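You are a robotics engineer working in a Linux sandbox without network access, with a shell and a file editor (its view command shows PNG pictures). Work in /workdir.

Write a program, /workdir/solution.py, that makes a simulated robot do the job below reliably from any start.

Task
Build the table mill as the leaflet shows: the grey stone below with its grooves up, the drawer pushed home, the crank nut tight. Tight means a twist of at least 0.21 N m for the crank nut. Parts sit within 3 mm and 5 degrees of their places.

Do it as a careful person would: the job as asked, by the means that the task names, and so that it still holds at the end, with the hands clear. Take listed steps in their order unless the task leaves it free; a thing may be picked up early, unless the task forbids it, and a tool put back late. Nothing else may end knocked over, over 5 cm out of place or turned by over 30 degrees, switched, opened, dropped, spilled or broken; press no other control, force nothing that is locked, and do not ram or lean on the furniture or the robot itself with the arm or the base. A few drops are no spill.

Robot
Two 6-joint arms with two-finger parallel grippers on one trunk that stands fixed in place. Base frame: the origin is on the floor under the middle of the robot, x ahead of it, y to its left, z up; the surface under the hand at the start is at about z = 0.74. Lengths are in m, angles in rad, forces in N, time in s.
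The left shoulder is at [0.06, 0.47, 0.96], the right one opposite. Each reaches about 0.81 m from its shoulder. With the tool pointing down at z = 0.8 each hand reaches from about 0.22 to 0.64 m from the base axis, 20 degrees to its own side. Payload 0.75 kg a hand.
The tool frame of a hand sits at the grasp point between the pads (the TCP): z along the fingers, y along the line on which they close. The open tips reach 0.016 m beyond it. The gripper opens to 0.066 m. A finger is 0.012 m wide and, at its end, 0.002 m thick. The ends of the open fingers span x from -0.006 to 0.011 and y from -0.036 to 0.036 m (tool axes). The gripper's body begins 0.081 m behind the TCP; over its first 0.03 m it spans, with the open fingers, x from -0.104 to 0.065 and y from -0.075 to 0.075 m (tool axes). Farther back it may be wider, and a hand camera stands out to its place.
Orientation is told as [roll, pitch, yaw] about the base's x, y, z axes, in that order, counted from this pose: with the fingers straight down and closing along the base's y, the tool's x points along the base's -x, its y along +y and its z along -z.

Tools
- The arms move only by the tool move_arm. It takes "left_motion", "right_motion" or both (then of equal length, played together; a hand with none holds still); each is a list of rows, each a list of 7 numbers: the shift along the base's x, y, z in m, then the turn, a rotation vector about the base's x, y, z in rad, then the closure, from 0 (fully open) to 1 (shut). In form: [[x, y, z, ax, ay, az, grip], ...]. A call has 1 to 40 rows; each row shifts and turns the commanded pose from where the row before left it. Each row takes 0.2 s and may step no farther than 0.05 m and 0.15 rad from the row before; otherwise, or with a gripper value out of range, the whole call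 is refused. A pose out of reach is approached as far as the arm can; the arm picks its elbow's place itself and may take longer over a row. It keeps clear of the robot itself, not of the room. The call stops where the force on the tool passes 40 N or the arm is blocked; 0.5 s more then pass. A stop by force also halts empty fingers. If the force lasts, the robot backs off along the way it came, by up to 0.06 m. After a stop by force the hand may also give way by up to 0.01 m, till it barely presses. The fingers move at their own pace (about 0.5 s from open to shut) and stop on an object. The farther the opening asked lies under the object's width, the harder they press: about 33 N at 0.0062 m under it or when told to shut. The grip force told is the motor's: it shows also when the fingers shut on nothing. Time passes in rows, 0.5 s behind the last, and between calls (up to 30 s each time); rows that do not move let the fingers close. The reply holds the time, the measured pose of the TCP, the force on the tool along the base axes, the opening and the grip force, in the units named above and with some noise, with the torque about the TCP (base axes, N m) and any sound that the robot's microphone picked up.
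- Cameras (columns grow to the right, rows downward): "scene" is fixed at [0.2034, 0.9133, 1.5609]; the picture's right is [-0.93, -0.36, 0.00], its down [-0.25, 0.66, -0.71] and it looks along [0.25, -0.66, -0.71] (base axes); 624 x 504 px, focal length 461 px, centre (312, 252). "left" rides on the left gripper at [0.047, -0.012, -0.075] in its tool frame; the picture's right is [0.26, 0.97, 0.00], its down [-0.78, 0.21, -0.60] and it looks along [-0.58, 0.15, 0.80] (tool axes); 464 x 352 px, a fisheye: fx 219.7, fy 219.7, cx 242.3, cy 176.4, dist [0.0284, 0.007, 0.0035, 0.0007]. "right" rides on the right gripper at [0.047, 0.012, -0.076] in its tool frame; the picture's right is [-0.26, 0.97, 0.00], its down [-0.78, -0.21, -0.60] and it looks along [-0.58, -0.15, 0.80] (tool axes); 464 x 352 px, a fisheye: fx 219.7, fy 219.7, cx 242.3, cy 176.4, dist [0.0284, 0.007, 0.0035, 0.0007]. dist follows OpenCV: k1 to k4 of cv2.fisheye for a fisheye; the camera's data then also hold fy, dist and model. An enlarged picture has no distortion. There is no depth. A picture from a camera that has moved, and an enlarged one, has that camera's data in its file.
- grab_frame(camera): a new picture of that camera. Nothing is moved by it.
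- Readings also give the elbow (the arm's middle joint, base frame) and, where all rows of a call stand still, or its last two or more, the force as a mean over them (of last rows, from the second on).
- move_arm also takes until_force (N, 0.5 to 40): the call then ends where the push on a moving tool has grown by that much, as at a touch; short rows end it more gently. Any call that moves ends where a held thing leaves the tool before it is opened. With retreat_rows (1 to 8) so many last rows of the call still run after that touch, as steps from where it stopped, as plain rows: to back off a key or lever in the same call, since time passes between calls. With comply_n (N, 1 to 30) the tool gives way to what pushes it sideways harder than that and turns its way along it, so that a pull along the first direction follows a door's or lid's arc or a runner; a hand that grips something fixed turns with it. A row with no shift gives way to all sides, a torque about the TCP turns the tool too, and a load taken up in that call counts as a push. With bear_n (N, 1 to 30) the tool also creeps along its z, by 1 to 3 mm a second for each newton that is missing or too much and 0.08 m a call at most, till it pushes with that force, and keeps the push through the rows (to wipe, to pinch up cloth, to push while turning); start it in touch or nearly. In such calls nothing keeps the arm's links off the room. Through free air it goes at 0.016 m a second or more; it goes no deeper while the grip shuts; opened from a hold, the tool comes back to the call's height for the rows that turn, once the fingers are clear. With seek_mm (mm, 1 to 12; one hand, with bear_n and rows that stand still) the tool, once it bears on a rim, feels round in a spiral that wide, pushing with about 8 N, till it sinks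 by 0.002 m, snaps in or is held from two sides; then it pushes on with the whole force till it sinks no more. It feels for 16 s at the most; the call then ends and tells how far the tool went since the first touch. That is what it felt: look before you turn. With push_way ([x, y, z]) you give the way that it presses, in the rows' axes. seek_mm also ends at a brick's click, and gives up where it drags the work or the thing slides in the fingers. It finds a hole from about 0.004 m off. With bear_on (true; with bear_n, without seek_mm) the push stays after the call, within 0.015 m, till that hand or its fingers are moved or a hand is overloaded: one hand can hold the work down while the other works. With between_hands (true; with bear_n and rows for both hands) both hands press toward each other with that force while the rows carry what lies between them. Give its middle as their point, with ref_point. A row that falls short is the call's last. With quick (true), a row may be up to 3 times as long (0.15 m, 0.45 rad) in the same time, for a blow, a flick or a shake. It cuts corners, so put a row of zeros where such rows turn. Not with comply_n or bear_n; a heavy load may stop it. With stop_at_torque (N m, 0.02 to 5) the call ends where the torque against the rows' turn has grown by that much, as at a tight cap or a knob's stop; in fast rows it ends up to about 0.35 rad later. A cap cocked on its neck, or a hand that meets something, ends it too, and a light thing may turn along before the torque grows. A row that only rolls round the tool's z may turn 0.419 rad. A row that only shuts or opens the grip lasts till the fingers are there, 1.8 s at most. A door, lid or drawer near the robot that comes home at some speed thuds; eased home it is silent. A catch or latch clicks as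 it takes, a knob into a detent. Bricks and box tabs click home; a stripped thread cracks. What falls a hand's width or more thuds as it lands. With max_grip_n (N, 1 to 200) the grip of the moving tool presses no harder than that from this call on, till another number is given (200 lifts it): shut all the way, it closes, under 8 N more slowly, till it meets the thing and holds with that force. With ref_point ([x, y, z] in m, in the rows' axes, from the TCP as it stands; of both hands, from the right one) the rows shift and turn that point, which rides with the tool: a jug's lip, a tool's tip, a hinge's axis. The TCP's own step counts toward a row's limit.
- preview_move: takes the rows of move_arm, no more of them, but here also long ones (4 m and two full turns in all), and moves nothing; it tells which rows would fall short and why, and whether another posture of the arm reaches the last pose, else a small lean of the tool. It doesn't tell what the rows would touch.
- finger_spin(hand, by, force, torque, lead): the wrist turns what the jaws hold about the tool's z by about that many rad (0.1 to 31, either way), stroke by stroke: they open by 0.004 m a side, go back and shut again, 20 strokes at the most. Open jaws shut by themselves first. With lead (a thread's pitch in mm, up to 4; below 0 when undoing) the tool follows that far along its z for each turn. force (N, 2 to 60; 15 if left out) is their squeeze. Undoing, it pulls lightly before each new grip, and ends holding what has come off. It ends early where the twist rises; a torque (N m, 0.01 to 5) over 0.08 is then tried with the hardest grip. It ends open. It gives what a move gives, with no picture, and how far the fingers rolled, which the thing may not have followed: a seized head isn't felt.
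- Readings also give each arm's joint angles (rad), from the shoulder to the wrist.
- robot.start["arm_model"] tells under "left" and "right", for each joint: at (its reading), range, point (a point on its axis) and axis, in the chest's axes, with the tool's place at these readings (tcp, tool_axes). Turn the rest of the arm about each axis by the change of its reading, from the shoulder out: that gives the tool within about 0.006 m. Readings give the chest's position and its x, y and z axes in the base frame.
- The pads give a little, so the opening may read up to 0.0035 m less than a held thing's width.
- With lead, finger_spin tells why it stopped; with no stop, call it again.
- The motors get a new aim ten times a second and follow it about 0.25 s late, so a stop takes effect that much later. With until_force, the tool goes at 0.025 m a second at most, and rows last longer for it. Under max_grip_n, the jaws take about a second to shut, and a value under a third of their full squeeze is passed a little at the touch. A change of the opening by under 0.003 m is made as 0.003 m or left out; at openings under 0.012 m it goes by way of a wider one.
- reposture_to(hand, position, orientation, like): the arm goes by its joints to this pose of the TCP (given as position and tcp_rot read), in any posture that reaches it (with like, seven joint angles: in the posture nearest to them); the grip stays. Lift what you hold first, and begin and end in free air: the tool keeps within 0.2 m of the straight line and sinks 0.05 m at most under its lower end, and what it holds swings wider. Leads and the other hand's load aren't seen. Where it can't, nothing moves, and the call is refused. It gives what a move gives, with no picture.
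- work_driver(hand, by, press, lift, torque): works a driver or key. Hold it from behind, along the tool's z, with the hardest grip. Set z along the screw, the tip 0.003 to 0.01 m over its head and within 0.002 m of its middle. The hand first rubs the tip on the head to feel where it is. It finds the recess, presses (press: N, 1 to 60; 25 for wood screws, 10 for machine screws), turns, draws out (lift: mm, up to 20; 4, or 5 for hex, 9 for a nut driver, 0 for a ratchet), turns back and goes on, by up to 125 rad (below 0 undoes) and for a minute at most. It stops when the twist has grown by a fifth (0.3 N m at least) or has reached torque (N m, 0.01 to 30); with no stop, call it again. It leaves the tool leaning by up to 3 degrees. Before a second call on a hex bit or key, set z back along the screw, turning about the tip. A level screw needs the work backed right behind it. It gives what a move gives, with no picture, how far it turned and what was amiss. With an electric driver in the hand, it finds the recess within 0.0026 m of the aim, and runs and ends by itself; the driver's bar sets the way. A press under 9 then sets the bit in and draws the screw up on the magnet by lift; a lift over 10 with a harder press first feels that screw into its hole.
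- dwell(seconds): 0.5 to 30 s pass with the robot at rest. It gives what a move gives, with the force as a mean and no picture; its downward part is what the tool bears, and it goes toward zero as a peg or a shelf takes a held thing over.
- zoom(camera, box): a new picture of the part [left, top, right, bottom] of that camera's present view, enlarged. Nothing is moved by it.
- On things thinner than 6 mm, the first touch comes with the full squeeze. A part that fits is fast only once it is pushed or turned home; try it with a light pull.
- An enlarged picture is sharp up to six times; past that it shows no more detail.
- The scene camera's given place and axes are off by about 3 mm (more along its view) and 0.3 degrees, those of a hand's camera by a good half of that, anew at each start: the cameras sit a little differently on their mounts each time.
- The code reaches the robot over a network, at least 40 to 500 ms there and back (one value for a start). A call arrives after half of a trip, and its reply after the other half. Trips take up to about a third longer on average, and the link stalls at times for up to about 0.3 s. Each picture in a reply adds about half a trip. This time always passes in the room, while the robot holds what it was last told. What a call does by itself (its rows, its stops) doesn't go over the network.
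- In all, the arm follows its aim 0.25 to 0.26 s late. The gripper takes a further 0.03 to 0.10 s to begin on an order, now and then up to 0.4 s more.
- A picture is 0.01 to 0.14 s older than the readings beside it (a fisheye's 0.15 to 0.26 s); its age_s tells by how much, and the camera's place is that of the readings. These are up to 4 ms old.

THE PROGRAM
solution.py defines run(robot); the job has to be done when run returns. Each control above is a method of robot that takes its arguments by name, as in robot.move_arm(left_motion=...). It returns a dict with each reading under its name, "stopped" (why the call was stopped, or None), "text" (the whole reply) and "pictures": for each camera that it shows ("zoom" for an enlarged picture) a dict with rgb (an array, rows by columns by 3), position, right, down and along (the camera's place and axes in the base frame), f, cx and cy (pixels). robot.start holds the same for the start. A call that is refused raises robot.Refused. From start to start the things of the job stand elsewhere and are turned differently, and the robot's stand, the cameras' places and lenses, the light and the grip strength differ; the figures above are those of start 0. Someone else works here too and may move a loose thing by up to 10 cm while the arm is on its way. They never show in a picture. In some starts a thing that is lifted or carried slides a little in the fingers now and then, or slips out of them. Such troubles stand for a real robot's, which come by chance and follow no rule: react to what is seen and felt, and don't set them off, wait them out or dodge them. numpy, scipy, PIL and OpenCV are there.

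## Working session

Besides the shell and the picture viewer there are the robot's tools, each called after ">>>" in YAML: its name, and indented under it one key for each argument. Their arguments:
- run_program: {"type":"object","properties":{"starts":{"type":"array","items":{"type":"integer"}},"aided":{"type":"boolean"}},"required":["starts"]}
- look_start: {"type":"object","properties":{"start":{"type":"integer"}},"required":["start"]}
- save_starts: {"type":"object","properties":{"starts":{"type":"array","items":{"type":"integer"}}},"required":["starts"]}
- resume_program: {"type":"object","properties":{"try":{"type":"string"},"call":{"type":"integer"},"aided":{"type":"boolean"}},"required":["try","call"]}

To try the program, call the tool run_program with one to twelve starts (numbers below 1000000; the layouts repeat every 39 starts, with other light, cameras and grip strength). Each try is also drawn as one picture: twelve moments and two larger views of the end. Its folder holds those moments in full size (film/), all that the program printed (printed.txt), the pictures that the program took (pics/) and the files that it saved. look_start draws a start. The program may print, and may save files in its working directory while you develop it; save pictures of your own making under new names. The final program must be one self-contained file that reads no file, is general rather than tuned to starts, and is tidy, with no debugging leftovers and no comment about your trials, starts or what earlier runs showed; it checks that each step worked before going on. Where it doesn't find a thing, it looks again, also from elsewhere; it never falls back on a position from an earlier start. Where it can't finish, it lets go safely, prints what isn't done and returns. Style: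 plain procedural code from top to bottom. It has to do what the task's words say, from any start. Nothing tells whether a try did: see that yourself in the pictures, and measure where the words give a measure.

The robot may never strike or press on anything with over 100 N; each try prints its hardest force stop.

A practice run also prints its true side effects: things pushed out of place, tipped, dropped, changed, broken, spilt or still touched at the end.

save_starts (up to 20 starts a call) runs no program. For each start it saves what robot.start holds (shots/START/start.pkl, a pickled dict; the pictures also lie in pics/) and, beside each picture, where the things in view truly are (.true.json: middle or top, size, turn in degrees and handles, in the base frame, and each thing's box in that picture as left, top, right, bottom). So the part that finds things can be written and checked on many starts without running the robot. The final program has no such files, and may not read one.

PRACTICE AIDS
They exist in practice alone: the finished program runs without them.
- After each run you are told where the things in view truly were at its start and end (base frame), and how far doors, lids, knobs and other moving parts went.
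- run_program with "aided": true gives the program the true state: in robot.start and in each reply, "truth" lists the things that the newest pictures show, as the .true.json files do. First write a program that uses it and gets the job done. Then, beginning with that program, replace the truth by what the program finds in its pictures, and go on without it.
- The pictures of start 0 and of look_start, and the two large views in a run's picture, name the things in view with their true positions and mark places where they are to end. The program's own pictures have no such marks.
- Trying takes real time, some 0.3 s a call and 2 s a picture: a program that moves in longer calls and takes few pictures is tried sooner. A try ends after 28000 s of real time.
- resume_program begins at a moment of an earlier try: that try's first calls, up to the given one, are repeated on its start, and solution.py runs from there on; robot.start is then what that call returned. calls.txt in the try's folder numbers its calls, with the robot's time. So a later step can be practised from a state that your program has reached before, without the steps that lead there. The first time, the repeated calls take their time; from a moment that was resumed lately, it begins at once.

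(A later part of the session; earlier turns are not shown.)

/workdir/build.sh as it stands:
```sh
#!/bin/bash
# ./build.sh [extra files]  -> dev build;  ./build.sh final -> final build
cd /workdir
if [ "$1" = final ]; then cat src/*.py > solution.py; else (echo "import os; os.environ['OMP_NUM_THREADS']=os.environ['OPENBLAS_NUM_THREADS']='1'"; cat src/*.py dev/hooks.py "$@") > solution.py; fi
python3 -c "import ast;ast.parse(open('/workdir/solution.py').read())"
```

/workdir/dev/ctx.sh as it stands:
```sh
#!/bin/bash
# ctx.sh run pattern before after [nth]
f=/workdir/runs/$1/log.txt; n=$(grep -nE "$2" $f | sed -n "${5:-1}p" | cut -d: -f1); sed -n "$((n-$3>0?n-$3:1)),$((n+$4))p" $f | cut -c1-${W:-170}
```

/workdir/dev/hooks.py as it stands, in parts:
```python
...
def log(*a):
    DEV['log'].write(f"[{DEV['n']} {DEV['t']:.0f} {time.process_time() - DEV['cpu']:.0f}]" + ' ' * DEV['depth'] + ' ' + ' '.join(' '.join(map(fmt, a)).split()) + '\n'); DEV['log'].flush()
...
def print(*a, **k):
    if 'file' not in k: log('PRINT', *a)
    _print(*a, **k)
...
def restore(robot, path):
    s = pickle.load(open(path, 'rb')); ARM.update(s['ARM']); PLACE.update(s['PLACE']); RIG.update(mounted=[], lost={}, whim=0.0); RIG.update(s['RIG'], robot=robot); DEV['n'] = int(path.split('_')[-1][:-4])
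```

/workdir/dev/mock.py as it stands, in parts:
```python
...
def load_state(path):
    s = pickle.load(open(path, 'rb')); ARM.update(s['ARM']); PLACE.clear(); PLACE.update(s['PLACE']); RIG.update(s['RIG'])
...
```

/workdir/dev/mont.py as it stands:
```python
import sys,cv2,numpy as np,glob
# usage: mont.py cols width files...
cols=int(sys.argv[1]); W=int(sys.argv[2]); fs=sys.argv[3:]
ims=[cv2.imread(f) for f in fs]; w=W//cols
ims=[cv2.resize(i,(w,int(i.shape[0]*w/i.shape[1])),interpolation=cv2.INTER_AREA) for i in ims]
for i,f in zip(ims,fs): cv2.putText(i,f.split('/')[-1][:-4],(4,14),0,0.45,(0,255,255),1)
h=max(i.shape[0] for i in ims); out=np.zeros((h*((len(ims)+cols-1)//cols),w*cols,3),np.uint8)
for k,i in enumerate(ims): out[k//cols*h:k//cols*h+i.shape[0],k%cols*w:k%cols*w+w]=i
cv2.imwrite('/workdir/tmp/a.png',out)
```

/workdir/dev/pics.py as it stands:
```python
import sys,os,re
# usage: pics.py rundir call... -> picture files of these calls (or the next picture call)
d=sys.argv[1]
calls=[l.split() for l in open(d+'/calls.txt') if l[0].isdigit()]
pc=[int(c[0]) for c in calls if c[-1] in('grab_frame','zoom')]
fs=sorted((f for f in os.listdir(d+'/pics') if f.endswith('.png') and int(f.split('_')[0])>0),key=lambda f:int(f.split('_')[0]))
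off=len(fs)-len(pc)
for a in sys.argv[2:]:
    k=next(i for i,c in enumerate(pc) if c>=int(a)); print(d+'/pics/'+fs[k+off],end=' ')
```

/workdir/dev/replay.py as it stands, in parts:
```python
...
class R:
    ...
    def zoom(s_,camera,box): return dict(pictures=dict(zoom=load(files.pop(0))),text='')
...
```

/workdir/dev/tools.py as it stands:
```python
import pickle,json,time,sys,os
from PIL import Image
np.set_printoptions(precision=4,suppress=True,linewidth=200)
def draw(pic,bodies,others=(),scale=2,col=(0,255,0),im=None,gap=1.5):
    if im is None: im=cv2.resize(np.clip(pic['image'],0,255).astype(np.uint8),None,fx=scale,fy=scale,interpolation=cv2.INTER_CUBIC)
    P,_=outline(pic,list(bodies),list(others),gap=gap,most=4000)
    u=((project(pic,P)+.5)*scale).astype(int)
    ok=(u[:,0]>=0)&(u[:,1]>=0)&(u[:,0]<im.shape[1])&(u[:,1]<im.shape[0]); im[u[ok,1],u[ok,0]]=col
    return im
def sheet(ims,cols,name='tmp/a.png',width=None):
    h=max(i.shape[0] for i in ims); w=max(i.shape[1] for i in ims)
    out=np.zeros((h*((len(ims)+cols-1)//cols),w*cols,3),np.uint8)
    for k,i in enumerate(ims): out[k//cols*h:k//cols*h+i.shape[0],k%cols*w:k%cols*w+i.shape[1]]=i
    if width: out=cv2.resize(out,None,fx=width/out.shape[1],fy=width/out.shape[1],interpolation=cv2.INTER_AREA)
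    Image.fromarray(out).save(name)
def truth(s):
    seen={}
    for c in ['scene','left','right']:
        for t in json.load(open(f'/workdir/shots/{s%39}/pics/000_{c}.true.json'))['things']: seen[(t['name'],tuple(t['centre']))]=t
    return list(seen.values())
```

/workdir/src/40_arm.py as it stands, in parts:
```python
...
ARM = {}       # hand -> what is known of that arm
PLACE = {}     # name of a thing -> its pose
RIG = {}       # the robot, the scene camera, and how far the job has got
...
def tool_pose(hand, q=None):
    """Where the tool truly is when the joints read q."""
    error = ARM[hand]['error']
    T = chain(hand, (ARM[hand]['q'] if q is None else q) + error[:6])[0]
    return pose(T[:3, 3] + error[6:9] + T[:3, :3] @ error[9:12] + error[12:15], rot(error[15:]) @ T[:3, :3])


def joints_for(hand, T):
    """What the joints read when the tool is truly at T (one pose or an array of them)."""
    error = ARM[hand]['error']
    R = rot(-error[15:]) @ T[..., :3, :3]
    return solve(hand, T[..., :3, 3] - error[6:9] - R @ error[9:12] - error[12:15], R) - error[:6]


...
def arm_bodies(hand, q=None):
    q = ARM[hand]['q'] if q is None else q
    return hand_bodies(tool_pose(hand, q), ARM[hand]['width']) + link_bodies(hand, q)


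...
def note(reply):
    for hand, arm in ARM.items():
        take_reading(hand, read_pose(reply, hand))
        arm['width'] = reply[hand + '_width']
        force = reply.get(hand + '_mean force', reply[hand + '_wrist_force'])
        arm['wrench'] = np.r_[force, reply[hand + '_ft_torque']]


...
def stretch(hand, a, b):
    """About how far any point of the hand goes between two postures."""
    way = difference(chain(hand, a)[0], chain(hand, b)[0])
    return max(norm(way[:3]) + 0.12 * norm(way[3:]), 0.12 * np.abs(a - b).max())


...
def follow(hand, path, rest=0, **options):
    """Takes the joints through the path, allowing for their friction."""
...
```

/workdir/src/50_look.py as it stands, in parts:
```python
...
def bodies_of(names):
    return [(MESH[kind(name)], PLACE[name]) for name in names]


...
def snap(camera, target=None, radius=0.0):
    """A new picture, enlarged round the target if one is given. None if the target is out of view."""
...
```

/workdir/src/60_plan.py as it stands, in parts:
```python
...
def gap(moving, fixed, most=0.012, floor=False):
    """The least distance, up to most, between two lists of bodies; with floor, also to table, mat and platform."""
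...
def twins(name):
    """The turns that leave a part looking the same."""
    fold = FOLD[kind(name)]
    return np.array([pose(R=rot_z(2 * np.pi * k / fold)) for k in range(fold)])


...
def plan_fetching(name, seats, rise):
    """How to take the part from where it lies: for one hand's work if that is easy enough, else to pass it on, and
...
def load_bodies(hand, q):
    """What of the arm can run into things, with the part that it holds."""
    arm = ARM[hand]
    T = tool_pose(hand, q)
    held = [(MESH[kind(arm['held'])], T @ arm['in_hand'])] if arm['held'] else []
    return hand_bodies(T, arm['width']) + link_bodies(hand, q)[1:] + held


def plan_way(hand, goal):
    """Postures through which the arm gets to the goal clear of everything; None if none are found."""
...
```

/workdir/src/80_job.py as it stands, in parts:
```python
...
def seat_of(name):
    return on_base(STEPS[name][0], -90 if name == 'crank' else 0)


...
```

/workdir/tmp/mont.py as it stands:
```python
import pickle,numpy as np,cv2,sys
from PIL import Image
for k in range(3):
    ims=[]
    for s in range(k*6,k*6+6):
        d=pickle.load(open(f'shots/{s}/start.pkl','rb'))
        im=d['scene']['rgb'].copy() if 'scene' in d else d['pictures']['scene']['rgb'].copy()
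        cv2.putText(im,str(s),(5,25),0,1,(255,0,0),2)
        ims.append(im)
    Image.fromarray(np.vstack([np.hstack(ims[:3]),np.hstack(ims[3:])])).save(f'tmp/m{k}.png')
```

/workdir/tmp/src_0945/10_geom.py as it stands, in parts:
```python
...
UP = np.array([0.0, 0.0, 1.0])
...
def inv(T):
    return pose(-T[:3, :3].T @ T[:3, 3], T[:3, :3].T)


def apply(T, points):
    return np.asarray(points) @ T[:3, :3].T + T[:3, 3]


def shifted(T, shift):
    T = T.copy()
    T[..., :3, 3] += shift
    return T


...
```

```bash
cd /workdir; python3 dev/mont.py 4 1600 $(python3 dev/pics.py runs/040_start58 1007 1009 1011 1012 1026 1032 1037 1068); sed -n '903,925p' runs/040_start58/log.txt | cut -c1-140
```

```text
[1009 1351 331]  > take crank 0.045
[1010 1363 332]   travel (1) left [6.1 8.3 -4.1 60 11.3 -22.3]
[1011 1363 332]   calibrate left True score 0.67/105 [0.4 -0.8 0.3 -0.2 -0.2 0.5] r [0.4 -0.7 0.3 -0.3 -0.3 0.5]
[1012 1363 333]   measure crank True score 0.53 l:0.55/111 s:0.52/296 moved [-0.2 0.1 0 1.4 -1.1 -2]
[1013 1366 333]   settle (1) left [1.2 -2.2 -0.3 2.5 -1.9 2]
[1015 1369 333]   slide (2) left left 0.3 [-0.1 -0.5 -0.2 -1.7 11.8 2.3] [1.2 1.8 2.6]
[1016 1369 333]   calibrate left True score 0.77/89 [0 -0.3 0.3 0.2 -0.3 0.6] r [0.3 -0.7 0.5 0 -0.5 0.9]
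[1016 1369 334]   measure crank True score 0.52 l:0.52/113 moved [-0.3 -0.2 -0.1 -0.3 -1 2.7]
[1016 1369 334]   settle (0) left [-1.1 -0.3 -2.9 -0.7 10.3 3.2]
[1019 1373 334]   slide (3) left left -0.6 [0.1 -0.3 0.6 -1.4 3.8 11.2] [-1.6 -0.3 3.4]
[1019 1373 334]   settle (0) left [0.1 -0.3 0.6 -1.4 3.8 11.2]
[1020 1374 334]   set_opening (1) left 0.0 -> 15.1
[1024 1379 334]   slide (4) left left -1.9 [0 0.5 -1.9 -1.9 -3.6 -5.7] [5.7 0.3 -6.4]
[1025 1379 334]   calibrate left True score 0.75/64 [0.2 -0.6 0 -0.2 -0.4 -0.2] r [0.3 -0.8 0.2 -0.2 -0.6 0.2]
[1026 1379 335]   measure crank True score 0.53 l:0.47/124 s:0.57/183 moved [0.1 0.6 -0.1 2.3 -7.7 -6.2]
[1026 1379 335]  > set_down left 0.032 0.032 0
[1027 1385 335]   travel (1) right [-5.2 1.9 -6.3 -38.3 9.3 10]
[1029 1403 337]   travel (2) left [8.6 2.5 27.6 -53.3 -44.1 -4.1]
[1031 1410 338]   calibrate left True score 0.69/290 [0.2 -0.2 -1 2.4 -2.5 0.4] r [0.2 -0.2 -0.9 2.3 -2.5 0.4]
[1032 1410 339]   calibrate right True score 0.64/700 [0.4 0.7 1 -4 -3.5 -0.9] r [0.4 0.6 0.9 -3.9 -3.4 -0.9]
[1032 1410 340]   measure crank True score 0.52 l:0.51/121 r:0.53/89 moved [-0.4 0.3 1.1 -2.5 -6.4 3.2]
[1032 1410 340]   OFF crank [-8.3 1.9 37.5 55.5 39.3] yaw 0.5 left
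[1034 1414 340]   settle (2) left [1.1 1.4 -1.4 -0.6 -1.6 3.2]
```

View /workdir/tmp/a.png

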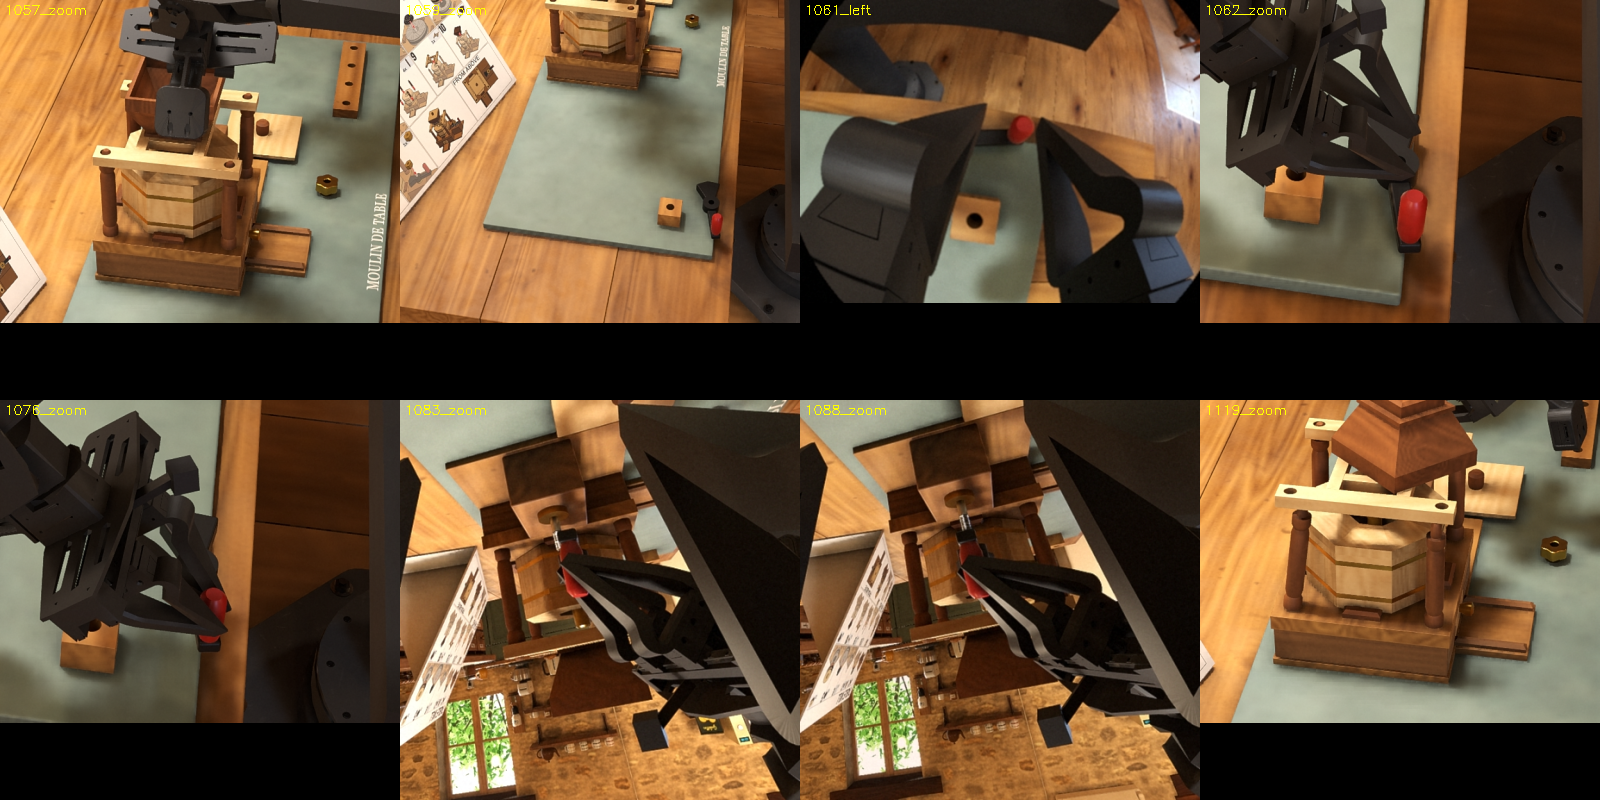

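```bash
cd /workdir; sed -n '1024,1034p' runs/040_start58/calls.txt; cat > solution.py <<'E'
def run(robot):
    robot.zoom(camera='scene', box=[200, 120, 420, 320])
    robot.dwell(seconds=30)
    robot.zoom(camera='scene', box=[200, 120, 420, 320])
E
export OMP_NUM_THREADS=1 OPENBLAS_NUM_THREADS=1; cat dev/env2.py | head -20
```

```text
1024 1379.1 s move_arm
1025 1379.2 s grab_frame
1026 1379.3 s zoom
1027 1385.0 s move_arm
1028 1394.8 s move_arm
1029 1402.8 s move_arm
1030 1409.9 s move_arm
1031 1410.0 s grab_frame
1032 1410.2 s zoom
1033 1413.1 s move_arm
1034 1414.3 s move_arm
import glob
for _f in sorted(glob.glob('/workdir/src/*.py'))+['/workdir/dev/tools.py']: exec(compile(open(_f).read(),_f,'exec'))
```

>>> resume_program:
  try: "040_start58"
  call: 1027

```text
start 58: the program ran to its end; ended at 1416 s after 3 calls; force stops 0; side effects: quern crank is still touched; picture: runs/041_start58/film.png
truly, at the start (base frame, m): flour drawer middle [0.348, -0.08, 0.768], turned -90.0 degrees; bed stone middle [0.575, 0.355, 0.764], turned 158.0 degrees; mill spindle middle [0.35, 0.52, 0.784], turned -90.0 degrees; iron rynd middle [0.31, 0.176, 0.759], turned -5.0 degrees; runner stone middle [0.415, 0.335, 0.767], turned -90.0 degrees; stone case middle [0.545, 0.495, 0.789], turned -90.0 degrees; brass damsel middle [0.532, 0.614, 0.749], turned 179.0 degrees; turned leg middle [0.35, -0.165, 0.817], turned -90.0 degrees; turned leg middle [0.35, -0.215, 0.817], turned -90.0 degrees; turned leg middle [0.35, -0.265, 0.817], turned -90.0 degrees; turned leg middle [0.35, -0.315, 0.817], turned -90.0 degrees; hopper frame middle [0.523, -0.29, 0.758], turned 53.0 degrees; mill hopper middle [0.62, -0.096, 0.788], turned -1.0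 degrees; hopper lid middle [0.455, -0.075, 0.767], turned -90.0 degrees; crank handle middle [0.287, 0.499, 0.775], turned 101.0 degrees; crank nut middle [0.36, 0.025, 0.761], turned -90.0 degrees
truly, at the end (base frame, m): flour drawer middle [0.467, 0.156, 0.776], turned -90.0 degrees; bed stone middle [0.524, 0.156, 0.824], turned 144.0 degrees; mill spindle middle [0.525, 0.156, 0.828], turned 85.0 degrees; iron rynd middle [0.524, 0.157, 0.843], turned -124.0 degrees; runner stone middle [0.524, 0.156, 0.853], turned 166.0 degrees; stone case middle [0.524, 0.156, 0.849], turned 135.0 degrees; brass damsel middle [0.525, 0.157, 0.877], turned -68.0 degrees; turned leg middle [0.593, 0.087, 0.862], turned -45.0 degrees; turned leg middle [0.593, 0.223, 0.862], turned -90.0 degrees; turned leg middle [0.457, 0.223, 0.862], turned -127.0 degrees; turned leg middle [0.457, 0.087, 0.862], turned -149.0 degrees; hopper frame middle [0.525, 0.155, 0.918], turned 90.0 degrees; mill hopper middle [0.526, 0.155, 0.946], turned 90.0 degrees; hopper lid middle [0.455, -0.075, 0.767], turned -90.0 degrees; crank handle middle [0.286, 0.499, 0.824], turned 101.0 degrees; crank nut middle [0.36, 0.025, 0.761], turned -90.0 degrees
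```

```bash
cd /workdir; export OMP_NUM_THREADS=1 OPENBLAS_NUM_THREADS=1; cat > tmp/p58.py <<'E'
exec(open('dev/mock.py').read())
load_state('runs/040_start58/dbg/state_1026.pkl')
J=[l.split() for l in open('runs/040_start58/joints.txt')]
mv=[int(l.split()[0]) for l in open('runs/040_start58/calls.txt') if l.strip().endswith('move_arm')]
k=[i for i,j in enumerate(J) if j[0]=='left' and j[1]=='crank']
for i in range(k[0]+2,k[0]+9): print(J[i][:2],np.array(J[i][2:8],float).round(2),np.array(J[i][8:14],float).round(2),np.array(J[i][20:26],float).round(1))
ARM['right']['q']=joints_for('right',ARM['right']['home'])
name='crank'; hand='left'; seat=seat_of(name); arm=ARM[hand]
T=shifted(seat,.062*UP)@inv(arm['in_hand'])
vias=plan_way(hand,joints_for(hand,T)); print(arm['q'].round(2),[v.round(2) for v in vias])
at=arm['q']
for q in vias:
    n=int(stretch(hand,at,q)/.022)+3
    for s in np.linspace(0,1,n)[1:]:
        qq=at+(q-at)*s*s*(3-2*s); B=load_bodies(hand,qq)
        g=[gap([b],bodies_of(['hopper','frame']),.2) for b in B]
        print(qq.round(2),(tool_pose(hand,qq)[:3,3]*1e3).round(),round(min(g)*1e3),np.argmin(g))
    at=q; print()
E
python3 tmp/p58.py | awk 'NR<10 || NR%2==0'
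```

```text
['left', 'crank'] [0.16 0.46 2.06 0.19 1.35 0.12] [0.15 0.46 2.05 0.21 1.36 0.11] [ 5.5  0.9 -6.8  0.2 -0.2  0. ]
['left', 'crank'] [0.16 0.42 2.06 0.19 1.39 0.13] [0.16 0.44 2.04 0.21 1.39 0.12] [ 5.7  0.3 -6.4  0.1 -0.2  0.1]
['right', 'None'] [ 1.4  -0.19  1.53 -0.03  1.82  0.05] [ 1.42 -0.21  1.56 -0.05  1.81  0.07] [2.6 6.4 3.9 0.1 0.  0.1]
['left', 'crank'] [-1.    0.94  0.82  0.65  0.87  2.14] [-0.99  0.91  0.85  0.69  0.81  2.1 ] [-7.9 10.9 -0.2 -0.  -0.   0.1]
['right', 'None'] [ 0.38  0.7   1.17  0.51  1.24 -1.34] [ 0.38  0.69  1.19  0.49  1.2  -1.33] [-11.   -4.3  -0.1   0.1  -0.1   0. ]
['left', 'crank'] [-0.98  0.9   0.86  0.67  0.81  2.12] [-0.98  0.84  0.92  0.73  0.74  2.06] [  9.8 -15.6  -4.7   0.    0.    0. ]
['left', 'crank'] [-0.98  0.89  0.87  0.67  0.81  2.12] [-0.97  0.83  0.93  0.72  0.74  2.06] [  9.3 -14.6  -3.5  -0.1  -0.    0. ]
[0.16 0.42 2.06 0.19 1.39 0.13] [array([-0.06, -0.01,  1.75,  0.12,  2.49,  0.41]), array([-1.29,  0.35,  1.49,  0.71,  0.68,  1.42]), array([-0.98,  0.87,  0.88,  0.68,  0.81,  2.11])]
[0.16 0.42 2.06 0.19 1.4  0.13] [295. 540. 835.] 200 0
[0.16 0.41 2.05 0.19 1.43 0.14] [295. 539. 841.] 200 0
[0.14 0.37 2.02 0.18 1.53 0.16] [297. 533. 866.] 200 0
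[0.11 0.31 1.98 0.17 1.67 0.2 ] [298. 524. 903.] 200 0
[0.07 0.24 1.93 0.16 1.85 0.25] [296. 513. 949.] 200 0
[0.03 0.17 1.88 0.15 2.03 0.29] [289. 501. 998.] 200 0
[-0.    0.1   1.83  0.14  2.2   0.34] [ 278.  489. 1046.] 200 0
[-0.03  0.04  1.79  0.13  2.35  0.37] [ 266.  480. 1087.] 200 0
[-0.05  0.    1.76  0.13  2.45  0.4 ] [ 256.  474. 1115.] 200 0
[-0.06 -0.01  1.75  0.12  2.49  0.41] [ 252.  472. 1126.] 200 0
[-0.06 -0.01  1.75  0.12  2.48  0.41] [ 253.  472. 1125.] 200 0
[-0.08 -0.01  1.75  0.13  2.46  0.42] [ 256.  470. 1121.] 200 0
[-0.1   0.    1.74  0.15  2.42  0.45] [ 262.  467. 1113.] 200 0
[-0.15  0.02  1.74  0.16  2.36  0.48] [ 272.  462. 1102.] 200 0
[-0.2   0.03  1.72  0.19  2.28  0.52] [ 284.  454. 1088.] 193 4
[-0.26  0.05  1.71  0.22  2.19  0.57] [ 300.  444. 1073.] 173 4
[-0.33  0.07  1.7   0.25  2.09  0.63] [ 318.  430. 1058.] 152 4
[-0.4   0.09  1.68  0.29  1.98  0.69] [ 339.  411. 1042.] 126 4
[-0.48  0.12  1.66  0.33  1.86  0.76] [ 360.  387. 1028.] 99 4
[-0.57  0.14  1.65  0.37  1.74  0.83] [ 380.  357. 1015.] 78 4
[-0.65  0.17  1.63  0.41  1.62  0.9 ] [ 398.  321. 1005.] 78 4
[-0.74  0.19  1.61  0.45  1.49  0.97] [412. 279. 998.] 65 7
[-0.82  0.22  1.59  0.49  1.37  1.04] [420. 233. 992.] 41 7
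[-0.91  0.24  1.57  0.53  1.25  1.1 ] [421. 185. 990.] 48 7
[-0.99  0.26  1.56  0.56  1.13  1.17] [415. 137. 989.] 52 7
[-1.06  0.29  1.54  0.6   1.03  1.23] [403.  92. 990.] 51 7
[-1.12  0.3   1.53  0.63  0.93  1.28] [387.  51. 992.] 76 7
[-1.18  0.32  1.52  0.66  0.85  1.33] [368.  15. 994.] 100 7
[-1.23  0.34  1.51  0.68  0.78  1.37] [349. -13. 996.] 115 7
[-1.26  0.35  1.5   0.69  0.73  1.4 ] [333. -33. 999.] 127 7
[-1.28  0.35  1.49  0.7   0.7   1.41] [ 321.  -46. 1000.] 137 7
[-1.29  0.35  1.49  0.71  0.68  1.42] [ 317.  -50. 1000.] 141 7
[-1.29  0.36  1.48  0.71  0.69  1.43] [ 320.  -51. 1000.] 138 7
[-1.26  0.41  1.43  0.71  0.7   1.49] [339. -55. 994.] 120 7
[-1.21  0.49  1.33  0.7   0.72  1.6 ] [372. -60. 984.] 90 7
[-1.15  0.59  1.21  0.7   0.74  1.73] [413. -61. 968.] 60 7
[-1.09  0.69  1.09  0.69  0.77  1.87] [456. -57. 950.] 42 7
[-1.04  0.78  0.98  0.69  0.79  1.99] [494. -49. 932.] 33 7
[-1.    0.85  0.91  0.68  0.81  2.07] [520. -41. 919.] 27 7
[-0.98  0.87  0.88  0.68  0.81  2.11] [530. -37. 913.] 25 7
```

```bash
cd /workdir; export OMP_NUM_THREADS=1 OPENBLAS_NUM_THREADS=1; cat > tmp/p31.py <<'E'
exec(open('dev/mock.py').read())
load_state('runs/037_start31/dbg/state_1419.pkl'); RIG['whim']=0
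name='lid'; seat=seat_of(name)
c,tk=plan_fetching(name,seat@twins(name),.028); hand=tk['hand']; arm=ARM[hand]
T=shifted(PLACE[name]@tk['G'],tk['away'])
vias=plan_way(hand,joints_for(hand,T)); print(hand,arm['q'].round(2),arm['aim'].round(2),[v.round(2) for v in vias], ARM['right']['q'].round(2),min(gap([b],bodies_of(['hopper','frame']),.2) for b in arm_bodies('right')))
at=arm['q']
for q in vias:
    n=int(stretch(hand,at,q)/.03)+3
    for s in np.linspace(0,1,n):
        qq=at+(q-at)*s*s*(3-2*s); B=load_bodies(hand,qq)
        g=[gap([b],bodies_of(['hopper','frame']),.2) for b in B]
        print(qq.round(2),(tool_pose(hand,qq)[:3,3]*1e3).round(),round(min(g)*1e3),np.argmin(g))
    at=q; print()
E
python3 tmp/p31.py; sed -n '1419,1424p' runs/037_start31/calls.txt;  python3 dev/mont.py 3 1500 $(python3 dev/pics.py runs/037_start31 1418 1421 1422)
```

```text
left [-0.89  0.87  0.86  0.27  0.84 -0.53] [-0.9   0.84  0.85  0.28  0.86 -0.54] [array([-1.01,  0.67,  1.16,  0.23,  0.72, -0.6 ]), array([-1.17,  0.86,  1.13,  0.12,  0.59, -0.53]), array([-0.97,  0.86,  1.14,  0.2 ,  0.51, -0.39])] [ 0.36  0.67  1.23  0.57  1.14 -1.42] 0.2
[-0.89  0.87  0.86  0.27  0.84 -0.53] [516. -33. 898.] 25 4
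[-0.9   0.85  0.89  0.26  0.83 -0.54] [507. -37. 900.] 28 4
[-0.93  0.8   0.97  0.25  0.8  -0.55] [484. -45. 906.] 34 4
[-0.97  0.74  1.05  0.24  0.76 -0.58] [457. -53. 912.] 42 4
[-1.    0.69  1.13  0.23  0.73 -0.6 ] [433. -58. 917.] 52 4
[-1.01  0.67  1.16  0.23  0.72 -0.6 ] [423. -60. 919.] 58 4

[-1.01  0.67  1.16  0.23  0.72 -0.6 ] [423. -60. 919.] 58 4
[-1.02  0.68  1.16  0.22  0.71 -0.6 ] [419. -63. 915.] 59 4
[-1.04  0.7   1.16  0.21  0.7  -0.59] [408. -72. 903.] 64 4
[-1.06  0.73  1.15  0.19  0.68 -0.58] [393. -84. 888.] 76 4
[-1.09  0.76  1.15  0.17  0.65 -0.57] [375. -97. 869.] 93 4
[-1.12  0.8   1.14  0.15  0.63 -0.55] [ 356. -109.  851.] 109 4
[-1.15  0.83  1.14  0.14  0.61 -0.54] [ 339. -118.  835.] 124 4
[-1.17  0.85  1.13  0.12  0.59 -0.53] [ 327. -124.  824.] 135 4
[-1.17  0.86  1.13  0.12  0.59 -0.53] [ 322. -126.  820.] 140 4

[-1.17  0.86  1.13  0.12  0.59 -0.53] [ 322. -126.  820.] 140 4
[-1.16  0.86  1.13  0.12  0.58 -0.52] [ 329. -124.  820.] 133 4
[-1.13  0.86  1.13  0.14  0.57 -0.5 ] [ 348. -117.  821.] 117 4
[-1.09  0.86  1.14  0.15  0.56 -0.48] [ 373. -106.  822.] 95 4
[-1.05  0.86  1.14  0.17  0.54 -0.44] [400. -93. 823.] 70 4
[-1.01  0.86  1.14  0.18  0.53 -0.42] [424. -80. 824.] 48 4
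[-0.98  0.86  1.14  0.2   0.52 -0.4 ] [441. -70. 825.] 32 4
[-0.97  0.86  1.14  0.2   0.51 -0.39] [448. -65. 825.] 27 4

1419 1952.4 s zoom
1420 1958.7 s move_arm
1421 1958.9 s grab_frame
1422 1959.2 s zoom
1423 1961.0 s move_arm
1424 1962.5 s move_arm
```

View /workdir/tmp/a.png

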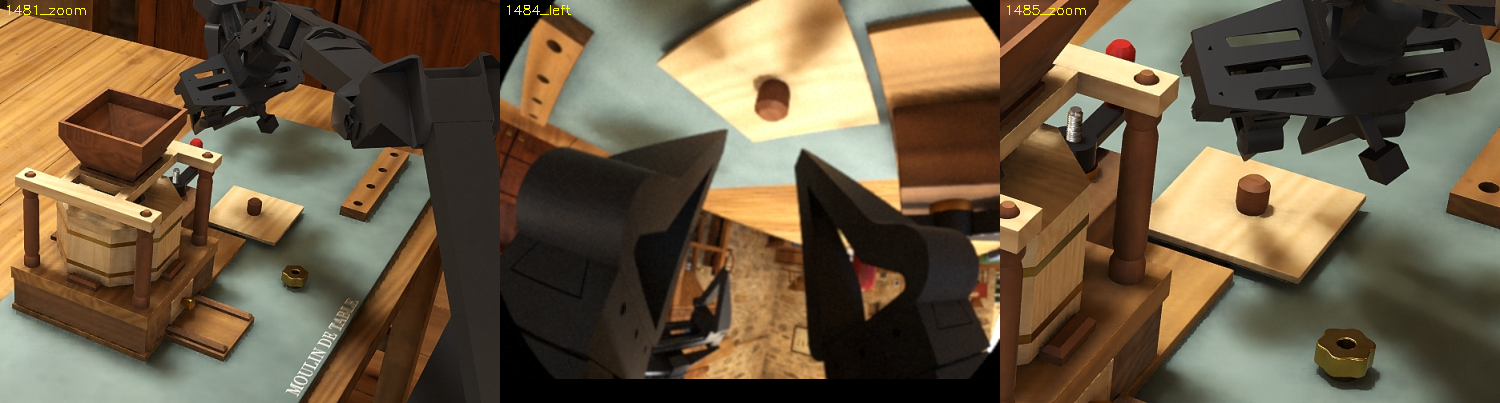

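```bash
cd /workdir; cat > dev/r1.py <<'E'


def main(robot):
    restore(robot, '/workdir/runs/040_start58/dbg/state_1026.pkl'); note(robot.start); ARM['right']['aim'] = ARM['right']['q']
    hand = 'left'; arm = ARM[hand]
    T = shifted(seat_of('crank'), .062 * UP) @ inv(arm['in_hand'])
    vias = plan_way(hand, joints_for(hand, T)); log(*[v * 100 for v in vias])
    at, path = arm['q'], []
    for q in vias:
        shares = np.linspace(0, 1, int(stretch(hand, at, q) / 0.022) + 3)[1:]
        path += [at + (q - at) * s * s * (3 - 2 * s) for s in shares]
        at = q
    n = len(path); log(n)
    for a, b in [(0, n - 42)] + [(k, k + 4) for k in range(n - 42, n, 4)]:
        follow(hand, path[a:b], 0)
        log(b, (arm['q'] - path[min(b, n) - 1]) * 1e3, arm['wrench'][:3], min(gap([x], bodies_of(['hopper', 'frame']), .2) for x in load_bodies(hand, arm['q'])) * 1e3)
        snap('scene', apply(PLACE['base'], [-0.05, -0.03, 0.2]), 0.17)
E
./build.sh dev/r1.py
```

```text
(no output)
```

>>> resume_program:
  try: "040_start58"
  call: 1027

```text
start 58: the program ran to its end; ended at 1393 s after 1 calls; force stops 0; side effects: quern crank is still touched; picture: runs/042_start58/film.png
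truly, at the start (base frame, m): flour drawer middle [0.348, -0.08, 0.768], turned -90.0 degrees; bed stone middle [0.575, 0.355, 0.764], turned 158.0 degrees; mill spindle middle [0.35, 0.52, 0.784], turned -90.0 degrees; iron rynd middle [0.31, 0.176, 0.759], turned -5.0 degrees; runner stone middle [0.415, 0.335, 0.767], turned -90.0 degrees; stone case middle [0.545, 0.495, 0.789], turned -90.0 degrees; brass damsel middle [0.532, 0.614, 0.749], turned 179.0 degrees; turned leg middle [0.35, -0.165, 0.817], turned -90.0 degrees; turned leg middle [0.35, -0.215, 0.817], turned -90.0 degrees; turned leg middle [0.35, -0.265, 0.817], turned -90.0 degrees; turned leg middle [0.35, -0.315, 0.817], turned -90.0 degrees; hopper frame middle [0.523, -0.29, 0.758], turned 53.0 degrees; mill hopper middle [0.62, -0.096, 0.788], turned -1.0 degrees; hopper lid middle [0.455, -0.075, 0.767], turned -90.0 degrees; crank handle middle [0.287, 0.499, 0.775], turned 101.0 degrees; crank nut middle [0.36, 0.025, 0.761], turned -90.0 degrees
truly, at the end (base frame, m): flour drawer middle [0.467, 0.156, 0.776], turned -90.0 degrees; stone case middle [0.524, 0.156, 0.849], turned 135.0 degrees; turned leg middle [0.593, 0.087, 0.862], turned -45.0 degrees; turned leg middle [0.593, 0.223, 0.862], turned -90.0 degrees; turned leg middle [0.457, 0.223, 0.862], turned -127.0 degrees; turned leg middle [0.457, 0.087, 0.862], turned -149.0 degrees; hopper frame middle [0.525, 0.155, 0.918], turned 90.0 degrees; mill hopper middle [0.526, 0.155, 0.946], turned 90.0 degrees; hopper lid middle [0.455, -0.075, 0.767], turned -90.0 degrees; crank handle middle [0.271, 0.416, 1.071], turned 73.0 degrees; crank nut middle [0.36, 0.025, 0.761], turned -90.0 degrees
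hand, send(hand, aims, rest, **options))
    ~~~~~~~^^^^^^^^^^^^^^^^^^^^^^^^^^^^^^^^^^^^^^^^^
  File "solution.py", line 689, in halt_if
    raise (Slip if 'left the tool' in stopped else Setback)(f'the {hand} arm {stopped.split(";")[0]}')
<run_path>.Setback: the left arm is at the end of its reach
```

```bash
cd /workdir; cut -c1-400 runs/042_start58/log.txt | head -8; ls runs/040_start58 runs/040_start58/film
```

```text
[1026 0 2] [-5.8 -1.2 175.6 12.5 248.5 40.9] [-129.2 35.5 149.1 70.8 68.5 142.1] [-98.3 87.3 87.7 68.2 81.3 210.8]
[1026 0 2] 76
[1027 1393 2] REPLY None ['left hand out of reach, approached as far as the arm can: row 28 (row 28: joint 5 at its end (1 is at the shoulder); short by 0.007 m and 0.052 rad)']
[1027 1393 2] Traceback (most recent call last): File "solution.py", line 2438, in run try: (main if 'main' in globals() else _run)(Proxy(robot)) ~~~~~~~~~~~~~~~~~~~~~~~~~~~~~~~~~~~~~~~^^^^^^^^^^^^^^ File "solution.py", line 2457, in main follow(hand, path[a:b], 0) ~~~~~~^^^^^^^^^^^^^^^^^^^^ File "solution.py", line 2428, in follow _follow(hand, path, rest, **o); a = ARM[hand] ~~~~~~~^^^^^^^^^^^^^
[1027 1393 2] END MB 171
runs/040_start58:
calls.txt
dbg
film
film.png
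joints.txt
log.txt
pics
printed.txt
solution.py

runs/040_start58/film:
00_0s.png
01_60s.png
02_155s.png
03_241s.png
04_391s.png
05_541s.png
06_826s.png
07_1139s.png
08_1403s.png
09_1650s.png
10_2045s.png
11_2338s.png
```

```bash
cd /workdir; sed -i 's/^    hand = .left.; arm = ARM\[hand\]$/    hand = "left"; arm = ARM[hand]; JOINT_ENDS[1, 4] = 2.15/' dev/r1.py; ./build.sh dev/r1.py
```

```text
(no output)
```

>>> resume_program:
  try: "040_start58"
  call: 1027

```text
start 58: the program ran to its end; ended at 1411 s after 24 calls; force stops 0; side effects: quern crank is still touched; picture: runs/043_start58/film.png
truly, at the start (base frame, m): flour drawer middle [0.348, -0.08, 0.768], turned -90.0 degrees; bed stone middle [0.575, 0.355, 0.764], turned 158.0 degrees; mill spindle middle [0.35, 0.52, 0.784], turned -90.0 degrees; iron rynd middle [0.31, 0.176, 0.759], turned -5.0 degrees; runner stone middle [0.415, 0.335, 0.767], turned -90.0 degrees; stone case middle [0.545, 0.495, 0.789], turned -90.0 degrees; brass damsel middle [0.532, 0.614, 0.749], turned 179.0 degrees; turned leg middle [0.35, -0.165, 0.817], turned -90.0 degrees; turned leg middle [0.35, -0.215, 0.817], turned -90.0 degrees; turned leg middle [0.35, -0.265, 0.817], turned -90.0 degrees; turned leg middle [0.35, -0.315, 0.817], turned -90.0 degrees; hopper frame middle [0.523, -0.29, 0.758], turned 53.0 degrees; mill hopper middle [0.62, -0.096, 0.788], turned -1.0 degrees; hopper lid middle [0.455, -0.075, 0.767], turned -90.0 degrees; crank handle middle [0.287, 0.499, 0.775], turned 101.0 degrees; crank nut middle [0.36, 0.025, 0.761], turned -90.0 degrees
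truly, at the end (base frame, m): flour drawer middle [0.467, 0.156, 0.776], turned -90.0 degrees; runner stone middle [0.524, 0.156, 0.853], turned 166.0 degrees; stone case middle [0.524, 0.156, 0.849], turned 135.0 degrees; brass damsel middle [0.525, 0.157, 0.877], turned -68.0 degrees; turned leg middle [0.593, 0.087, 0.862], turned -45.0 degrees; turned leg middle [0.593, 0.223, 0.862], turned -90.0 degrees; turned leg middle [0.457, 0.223, 0.862], turned -127.0 degrees; turned leg middle [0.457, 0.087, 0.862], turned -149.0 degrees; hopper frame middle [0.525, 0.155, 0.918], turned 90.0 degrees; mill hopper middle [0.526, 0.155, 0.946], turned 90.0 degrees; hopper lid middle [0.455, -0.075, 0.767], turned -90.0 degrees; crank handle middle [0.527, 0.01, 0.902], turned -90.0 degrees; crank nut middle [0.36, 0.025, 0.761], turned -90.0 degrees; mill frame middle [0.49, 0.11, 0.801], turned -90.0 degrees; mill parts board middle [0.455, 0.11, 0.758], turned -90.0 degrees
```

```bash
cd /workdir; cut -c1-200 runs/043_start58/log.txt | head -18; python3 dev/mont.py 4 1600 $(ls runs/043_start58/pics/*zoom.png | tail -12) runs/040_start58/film/08_1403s.png
```

```text
[1026 0 2] [-5.8 -1.2 175.6 12.5 248.5 40.9] [-129.2 35.5 149.1 70.8 68.5 142.1] [-98.3 87.3 87.7 68.2 81.3 210.8]
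[1026 0 2] 76
[1027 1394 2] 34 [0.1 33.7 -27.2 -6.1 21.9 -6.6] [-5.6 1.7 -3.8] 105.37495044988287
[1029 1396 2] 38 [-3 4.6 -5.2 1 2 7] [-5.4 4.2 -3.2] 75.16778348822942
[1031 1398 2] 42 [-4 -2.4 2.2 -13.6 10.4 5.1] [-5.4 4.9 -3.3] 53.55919282212961
[1033 1399 2] 46 [3 9 -5.5 -3.4 0.2 11.9] [-5.5 6.2 -2.2] 50.827311999260544
[1035 1400 2] 50 [-3.8 1.6 -11.2 -18.4 13.6 19.7] [-4.3 7.8 -2.3] 64.48997513580288
[1037 1402 2] 54 [-2.3 9.1 -5.1 -9.3 0.1 9.4] [-3 8.4 -2.2] 111.22574006162122
[1039 1404 2] 58 [4.1 -10.3 7.6 -5.5 -7.2 12.1] [-1.4 5.1 -1.3] 131.47506301240188
[1041 1405 2] 62 [-6.2 2.8 4.3 -4.2 3.3 -0.9] [-3.4 8.8 -3] 141.42099560002168
[1043 1406 2] 66 [0.2 5.4 -9 2.1 7 -8.8] [-3.2 9.9 -2.2] 89.63504206731233
[1045 1408 2] 70 [-0.9 1.6 4.3 15.7 2.8 -17.3] [-6.1 11.8 -2.8] 39.394513332570824
[1047 1410 2] 74 [0.1 -2 1.5 10.1 2.9 -6.7] [-8.5 12.5 -1.7] 23.89281368191418
[1049 1411 3] 78 [0.7 3.1 -2.2 1.5 -3.5 3] [-8.6 12.9 -2.4] 25.649226739126654
[1050 1411 3] END MB 171
```

View /workdir/tmp/a.png

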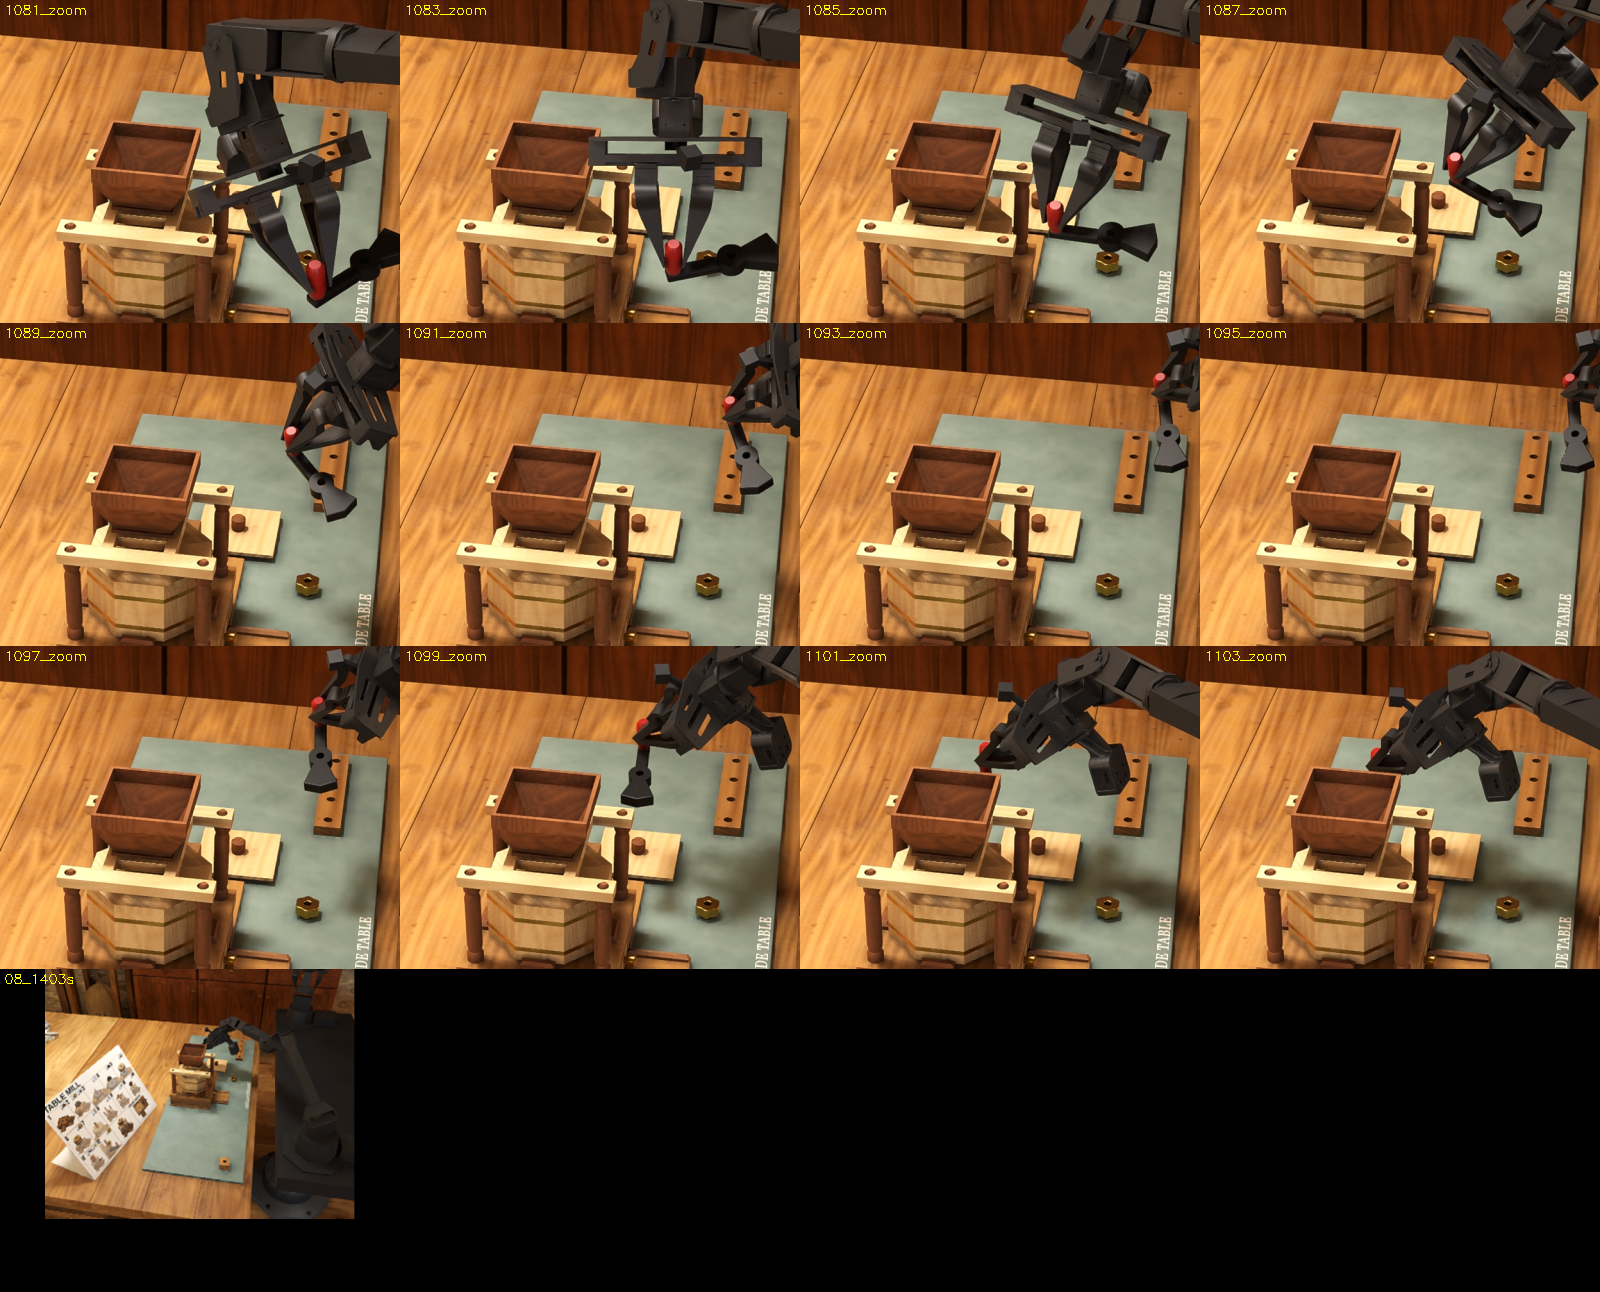

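```bash
cd /workdir; grep -E "PRINT Trying.*(has moved|not where|left the tool|slipped)|all_in_place.*False" runs/03[4-7]*/log.txt runs/040*/log.txt | sed 's#runs/##; s#/log.txt:##; s/PRINT Trying anew: //' | cut -c1-130; dev/ctx.sh 040_start40 "not where" 9 0 | grep -v calib;  dev/ctx.sh 040_start49 "not where" 9 0 | grep -v calib
```

```text
034_start78[52 203 171]  all_in_place (3) False
037_start11[427 667 159] the left arm stopped in row 38 (left hand): the held thing left the tool.
037_start11[609 915 209]  all_in_place (3) False
037_start11[787 1125 231]  all_in_place (3) False
037_start23[132 266 80] the left arm stopped in row 4 (left hand): the held thing left the tool.
037_start23[907 1233 226]  all_in_place (3) False
037_start31[48 115 36] the drawer has moved.
037_start31[309 472 113] the spindle is not where it should be.
037_start31[350 578 153] the spindle is not where it should be.
037_start31[886 1231 258] the leg is not where it should be.
037_start31[993 1381 294] the leg has moved.
040_start40[510 756 181] the leg is not where it should be.
040_start49[543 790 155] the damsel is not where it should be.
040_start50[224 370 84] the left arm stopped in row 4 (left hand): the held thing left the tool.
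040_start50[365 667 193]  all_in_place (3) False
040_start50[409 776 238]  all_in_place (3) False
040_start50[646 1132 323]  all_in_place (3) False
040_start50[828 1341 358]  all_in_place (3) False
040_start50[1285 1940 459]  all_in_place (3) False
040_start58[1360 2108 642] the damsel is not where it should be.
040_start58[1430 2301 734] the damsel has moved.
040_start62[378 680 142] the left arm stopped in row 6 (left hand): the held thing left the tool.
040_start62[899 1492 245] the right arm stopped in row 7 (right hand): the held thing left the tool.
[499 722 178]  > take leg1 0.045
[501 738 178]   travel (2) right [4.5 6.4 3.2 51 -2.5 4.6]
[503 748 179]   travel (2) left [-1.5 -5 3.1 18 -14.5 5.9]
[505 748 180]   measure leg1 False score 0.32 l:0.63/143 s:0.04/157 moved [0 0 0 0 0 0]
[506 748 181]   measure leg1 False score 0.04 s:0.04/157 moved [0 0 0 0 0 0]
[507 752 181]   set_opening (1) left 29.9 -> 30.7
[509 754 181]   slide (2) left left 0.6 [-1 -0.8 0.9 -13.8 -3.8 7.4] [-6.2 9.9 0.1]
[510 756 181]   slide (1) left left 0.7 [-1.4 1.8 0 -30.4 -14.3 8.2] [-1.8 3.3 -4.4]
[510 756 181]   ! Setback the leg is not where it should be
[535 774 151]  plan_fetching (0) damsel 0.6 left tilt 15 camz -0.26 w 17.5 at [0 0.1 56.3]
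[535 774 151]  > take damsel 0.045
[536 782 152]   travel (1) left [-0.1 0.2 -6.8 -0.9 6.3 7.3]
[538 782 154]   measure damsel False score 0.24 l:0.44/111 s:0.13/206 moved [0 0 0 0 0 0]
[539 782 155]   measure damsel False score 0.11 s:0.11/206 moved [0 0 0 0 0 0]
[540 787 155]   set_opening (1) left 31.5 -> 31.7
[542 789 155]   slide (2) left left 0.0 [0.3 0.5 0.4 -2.5 -0.1 -10.9] [-5.6 2.7 0.1]
[543 790 155]   slide (1) left left 0.9 [-0.1 0.5 1 -8.3 -10.5 -18.7] [-0.5 1.2 -3.9]
[543 790 155]   ! Setback the damsel is not where it should be
```

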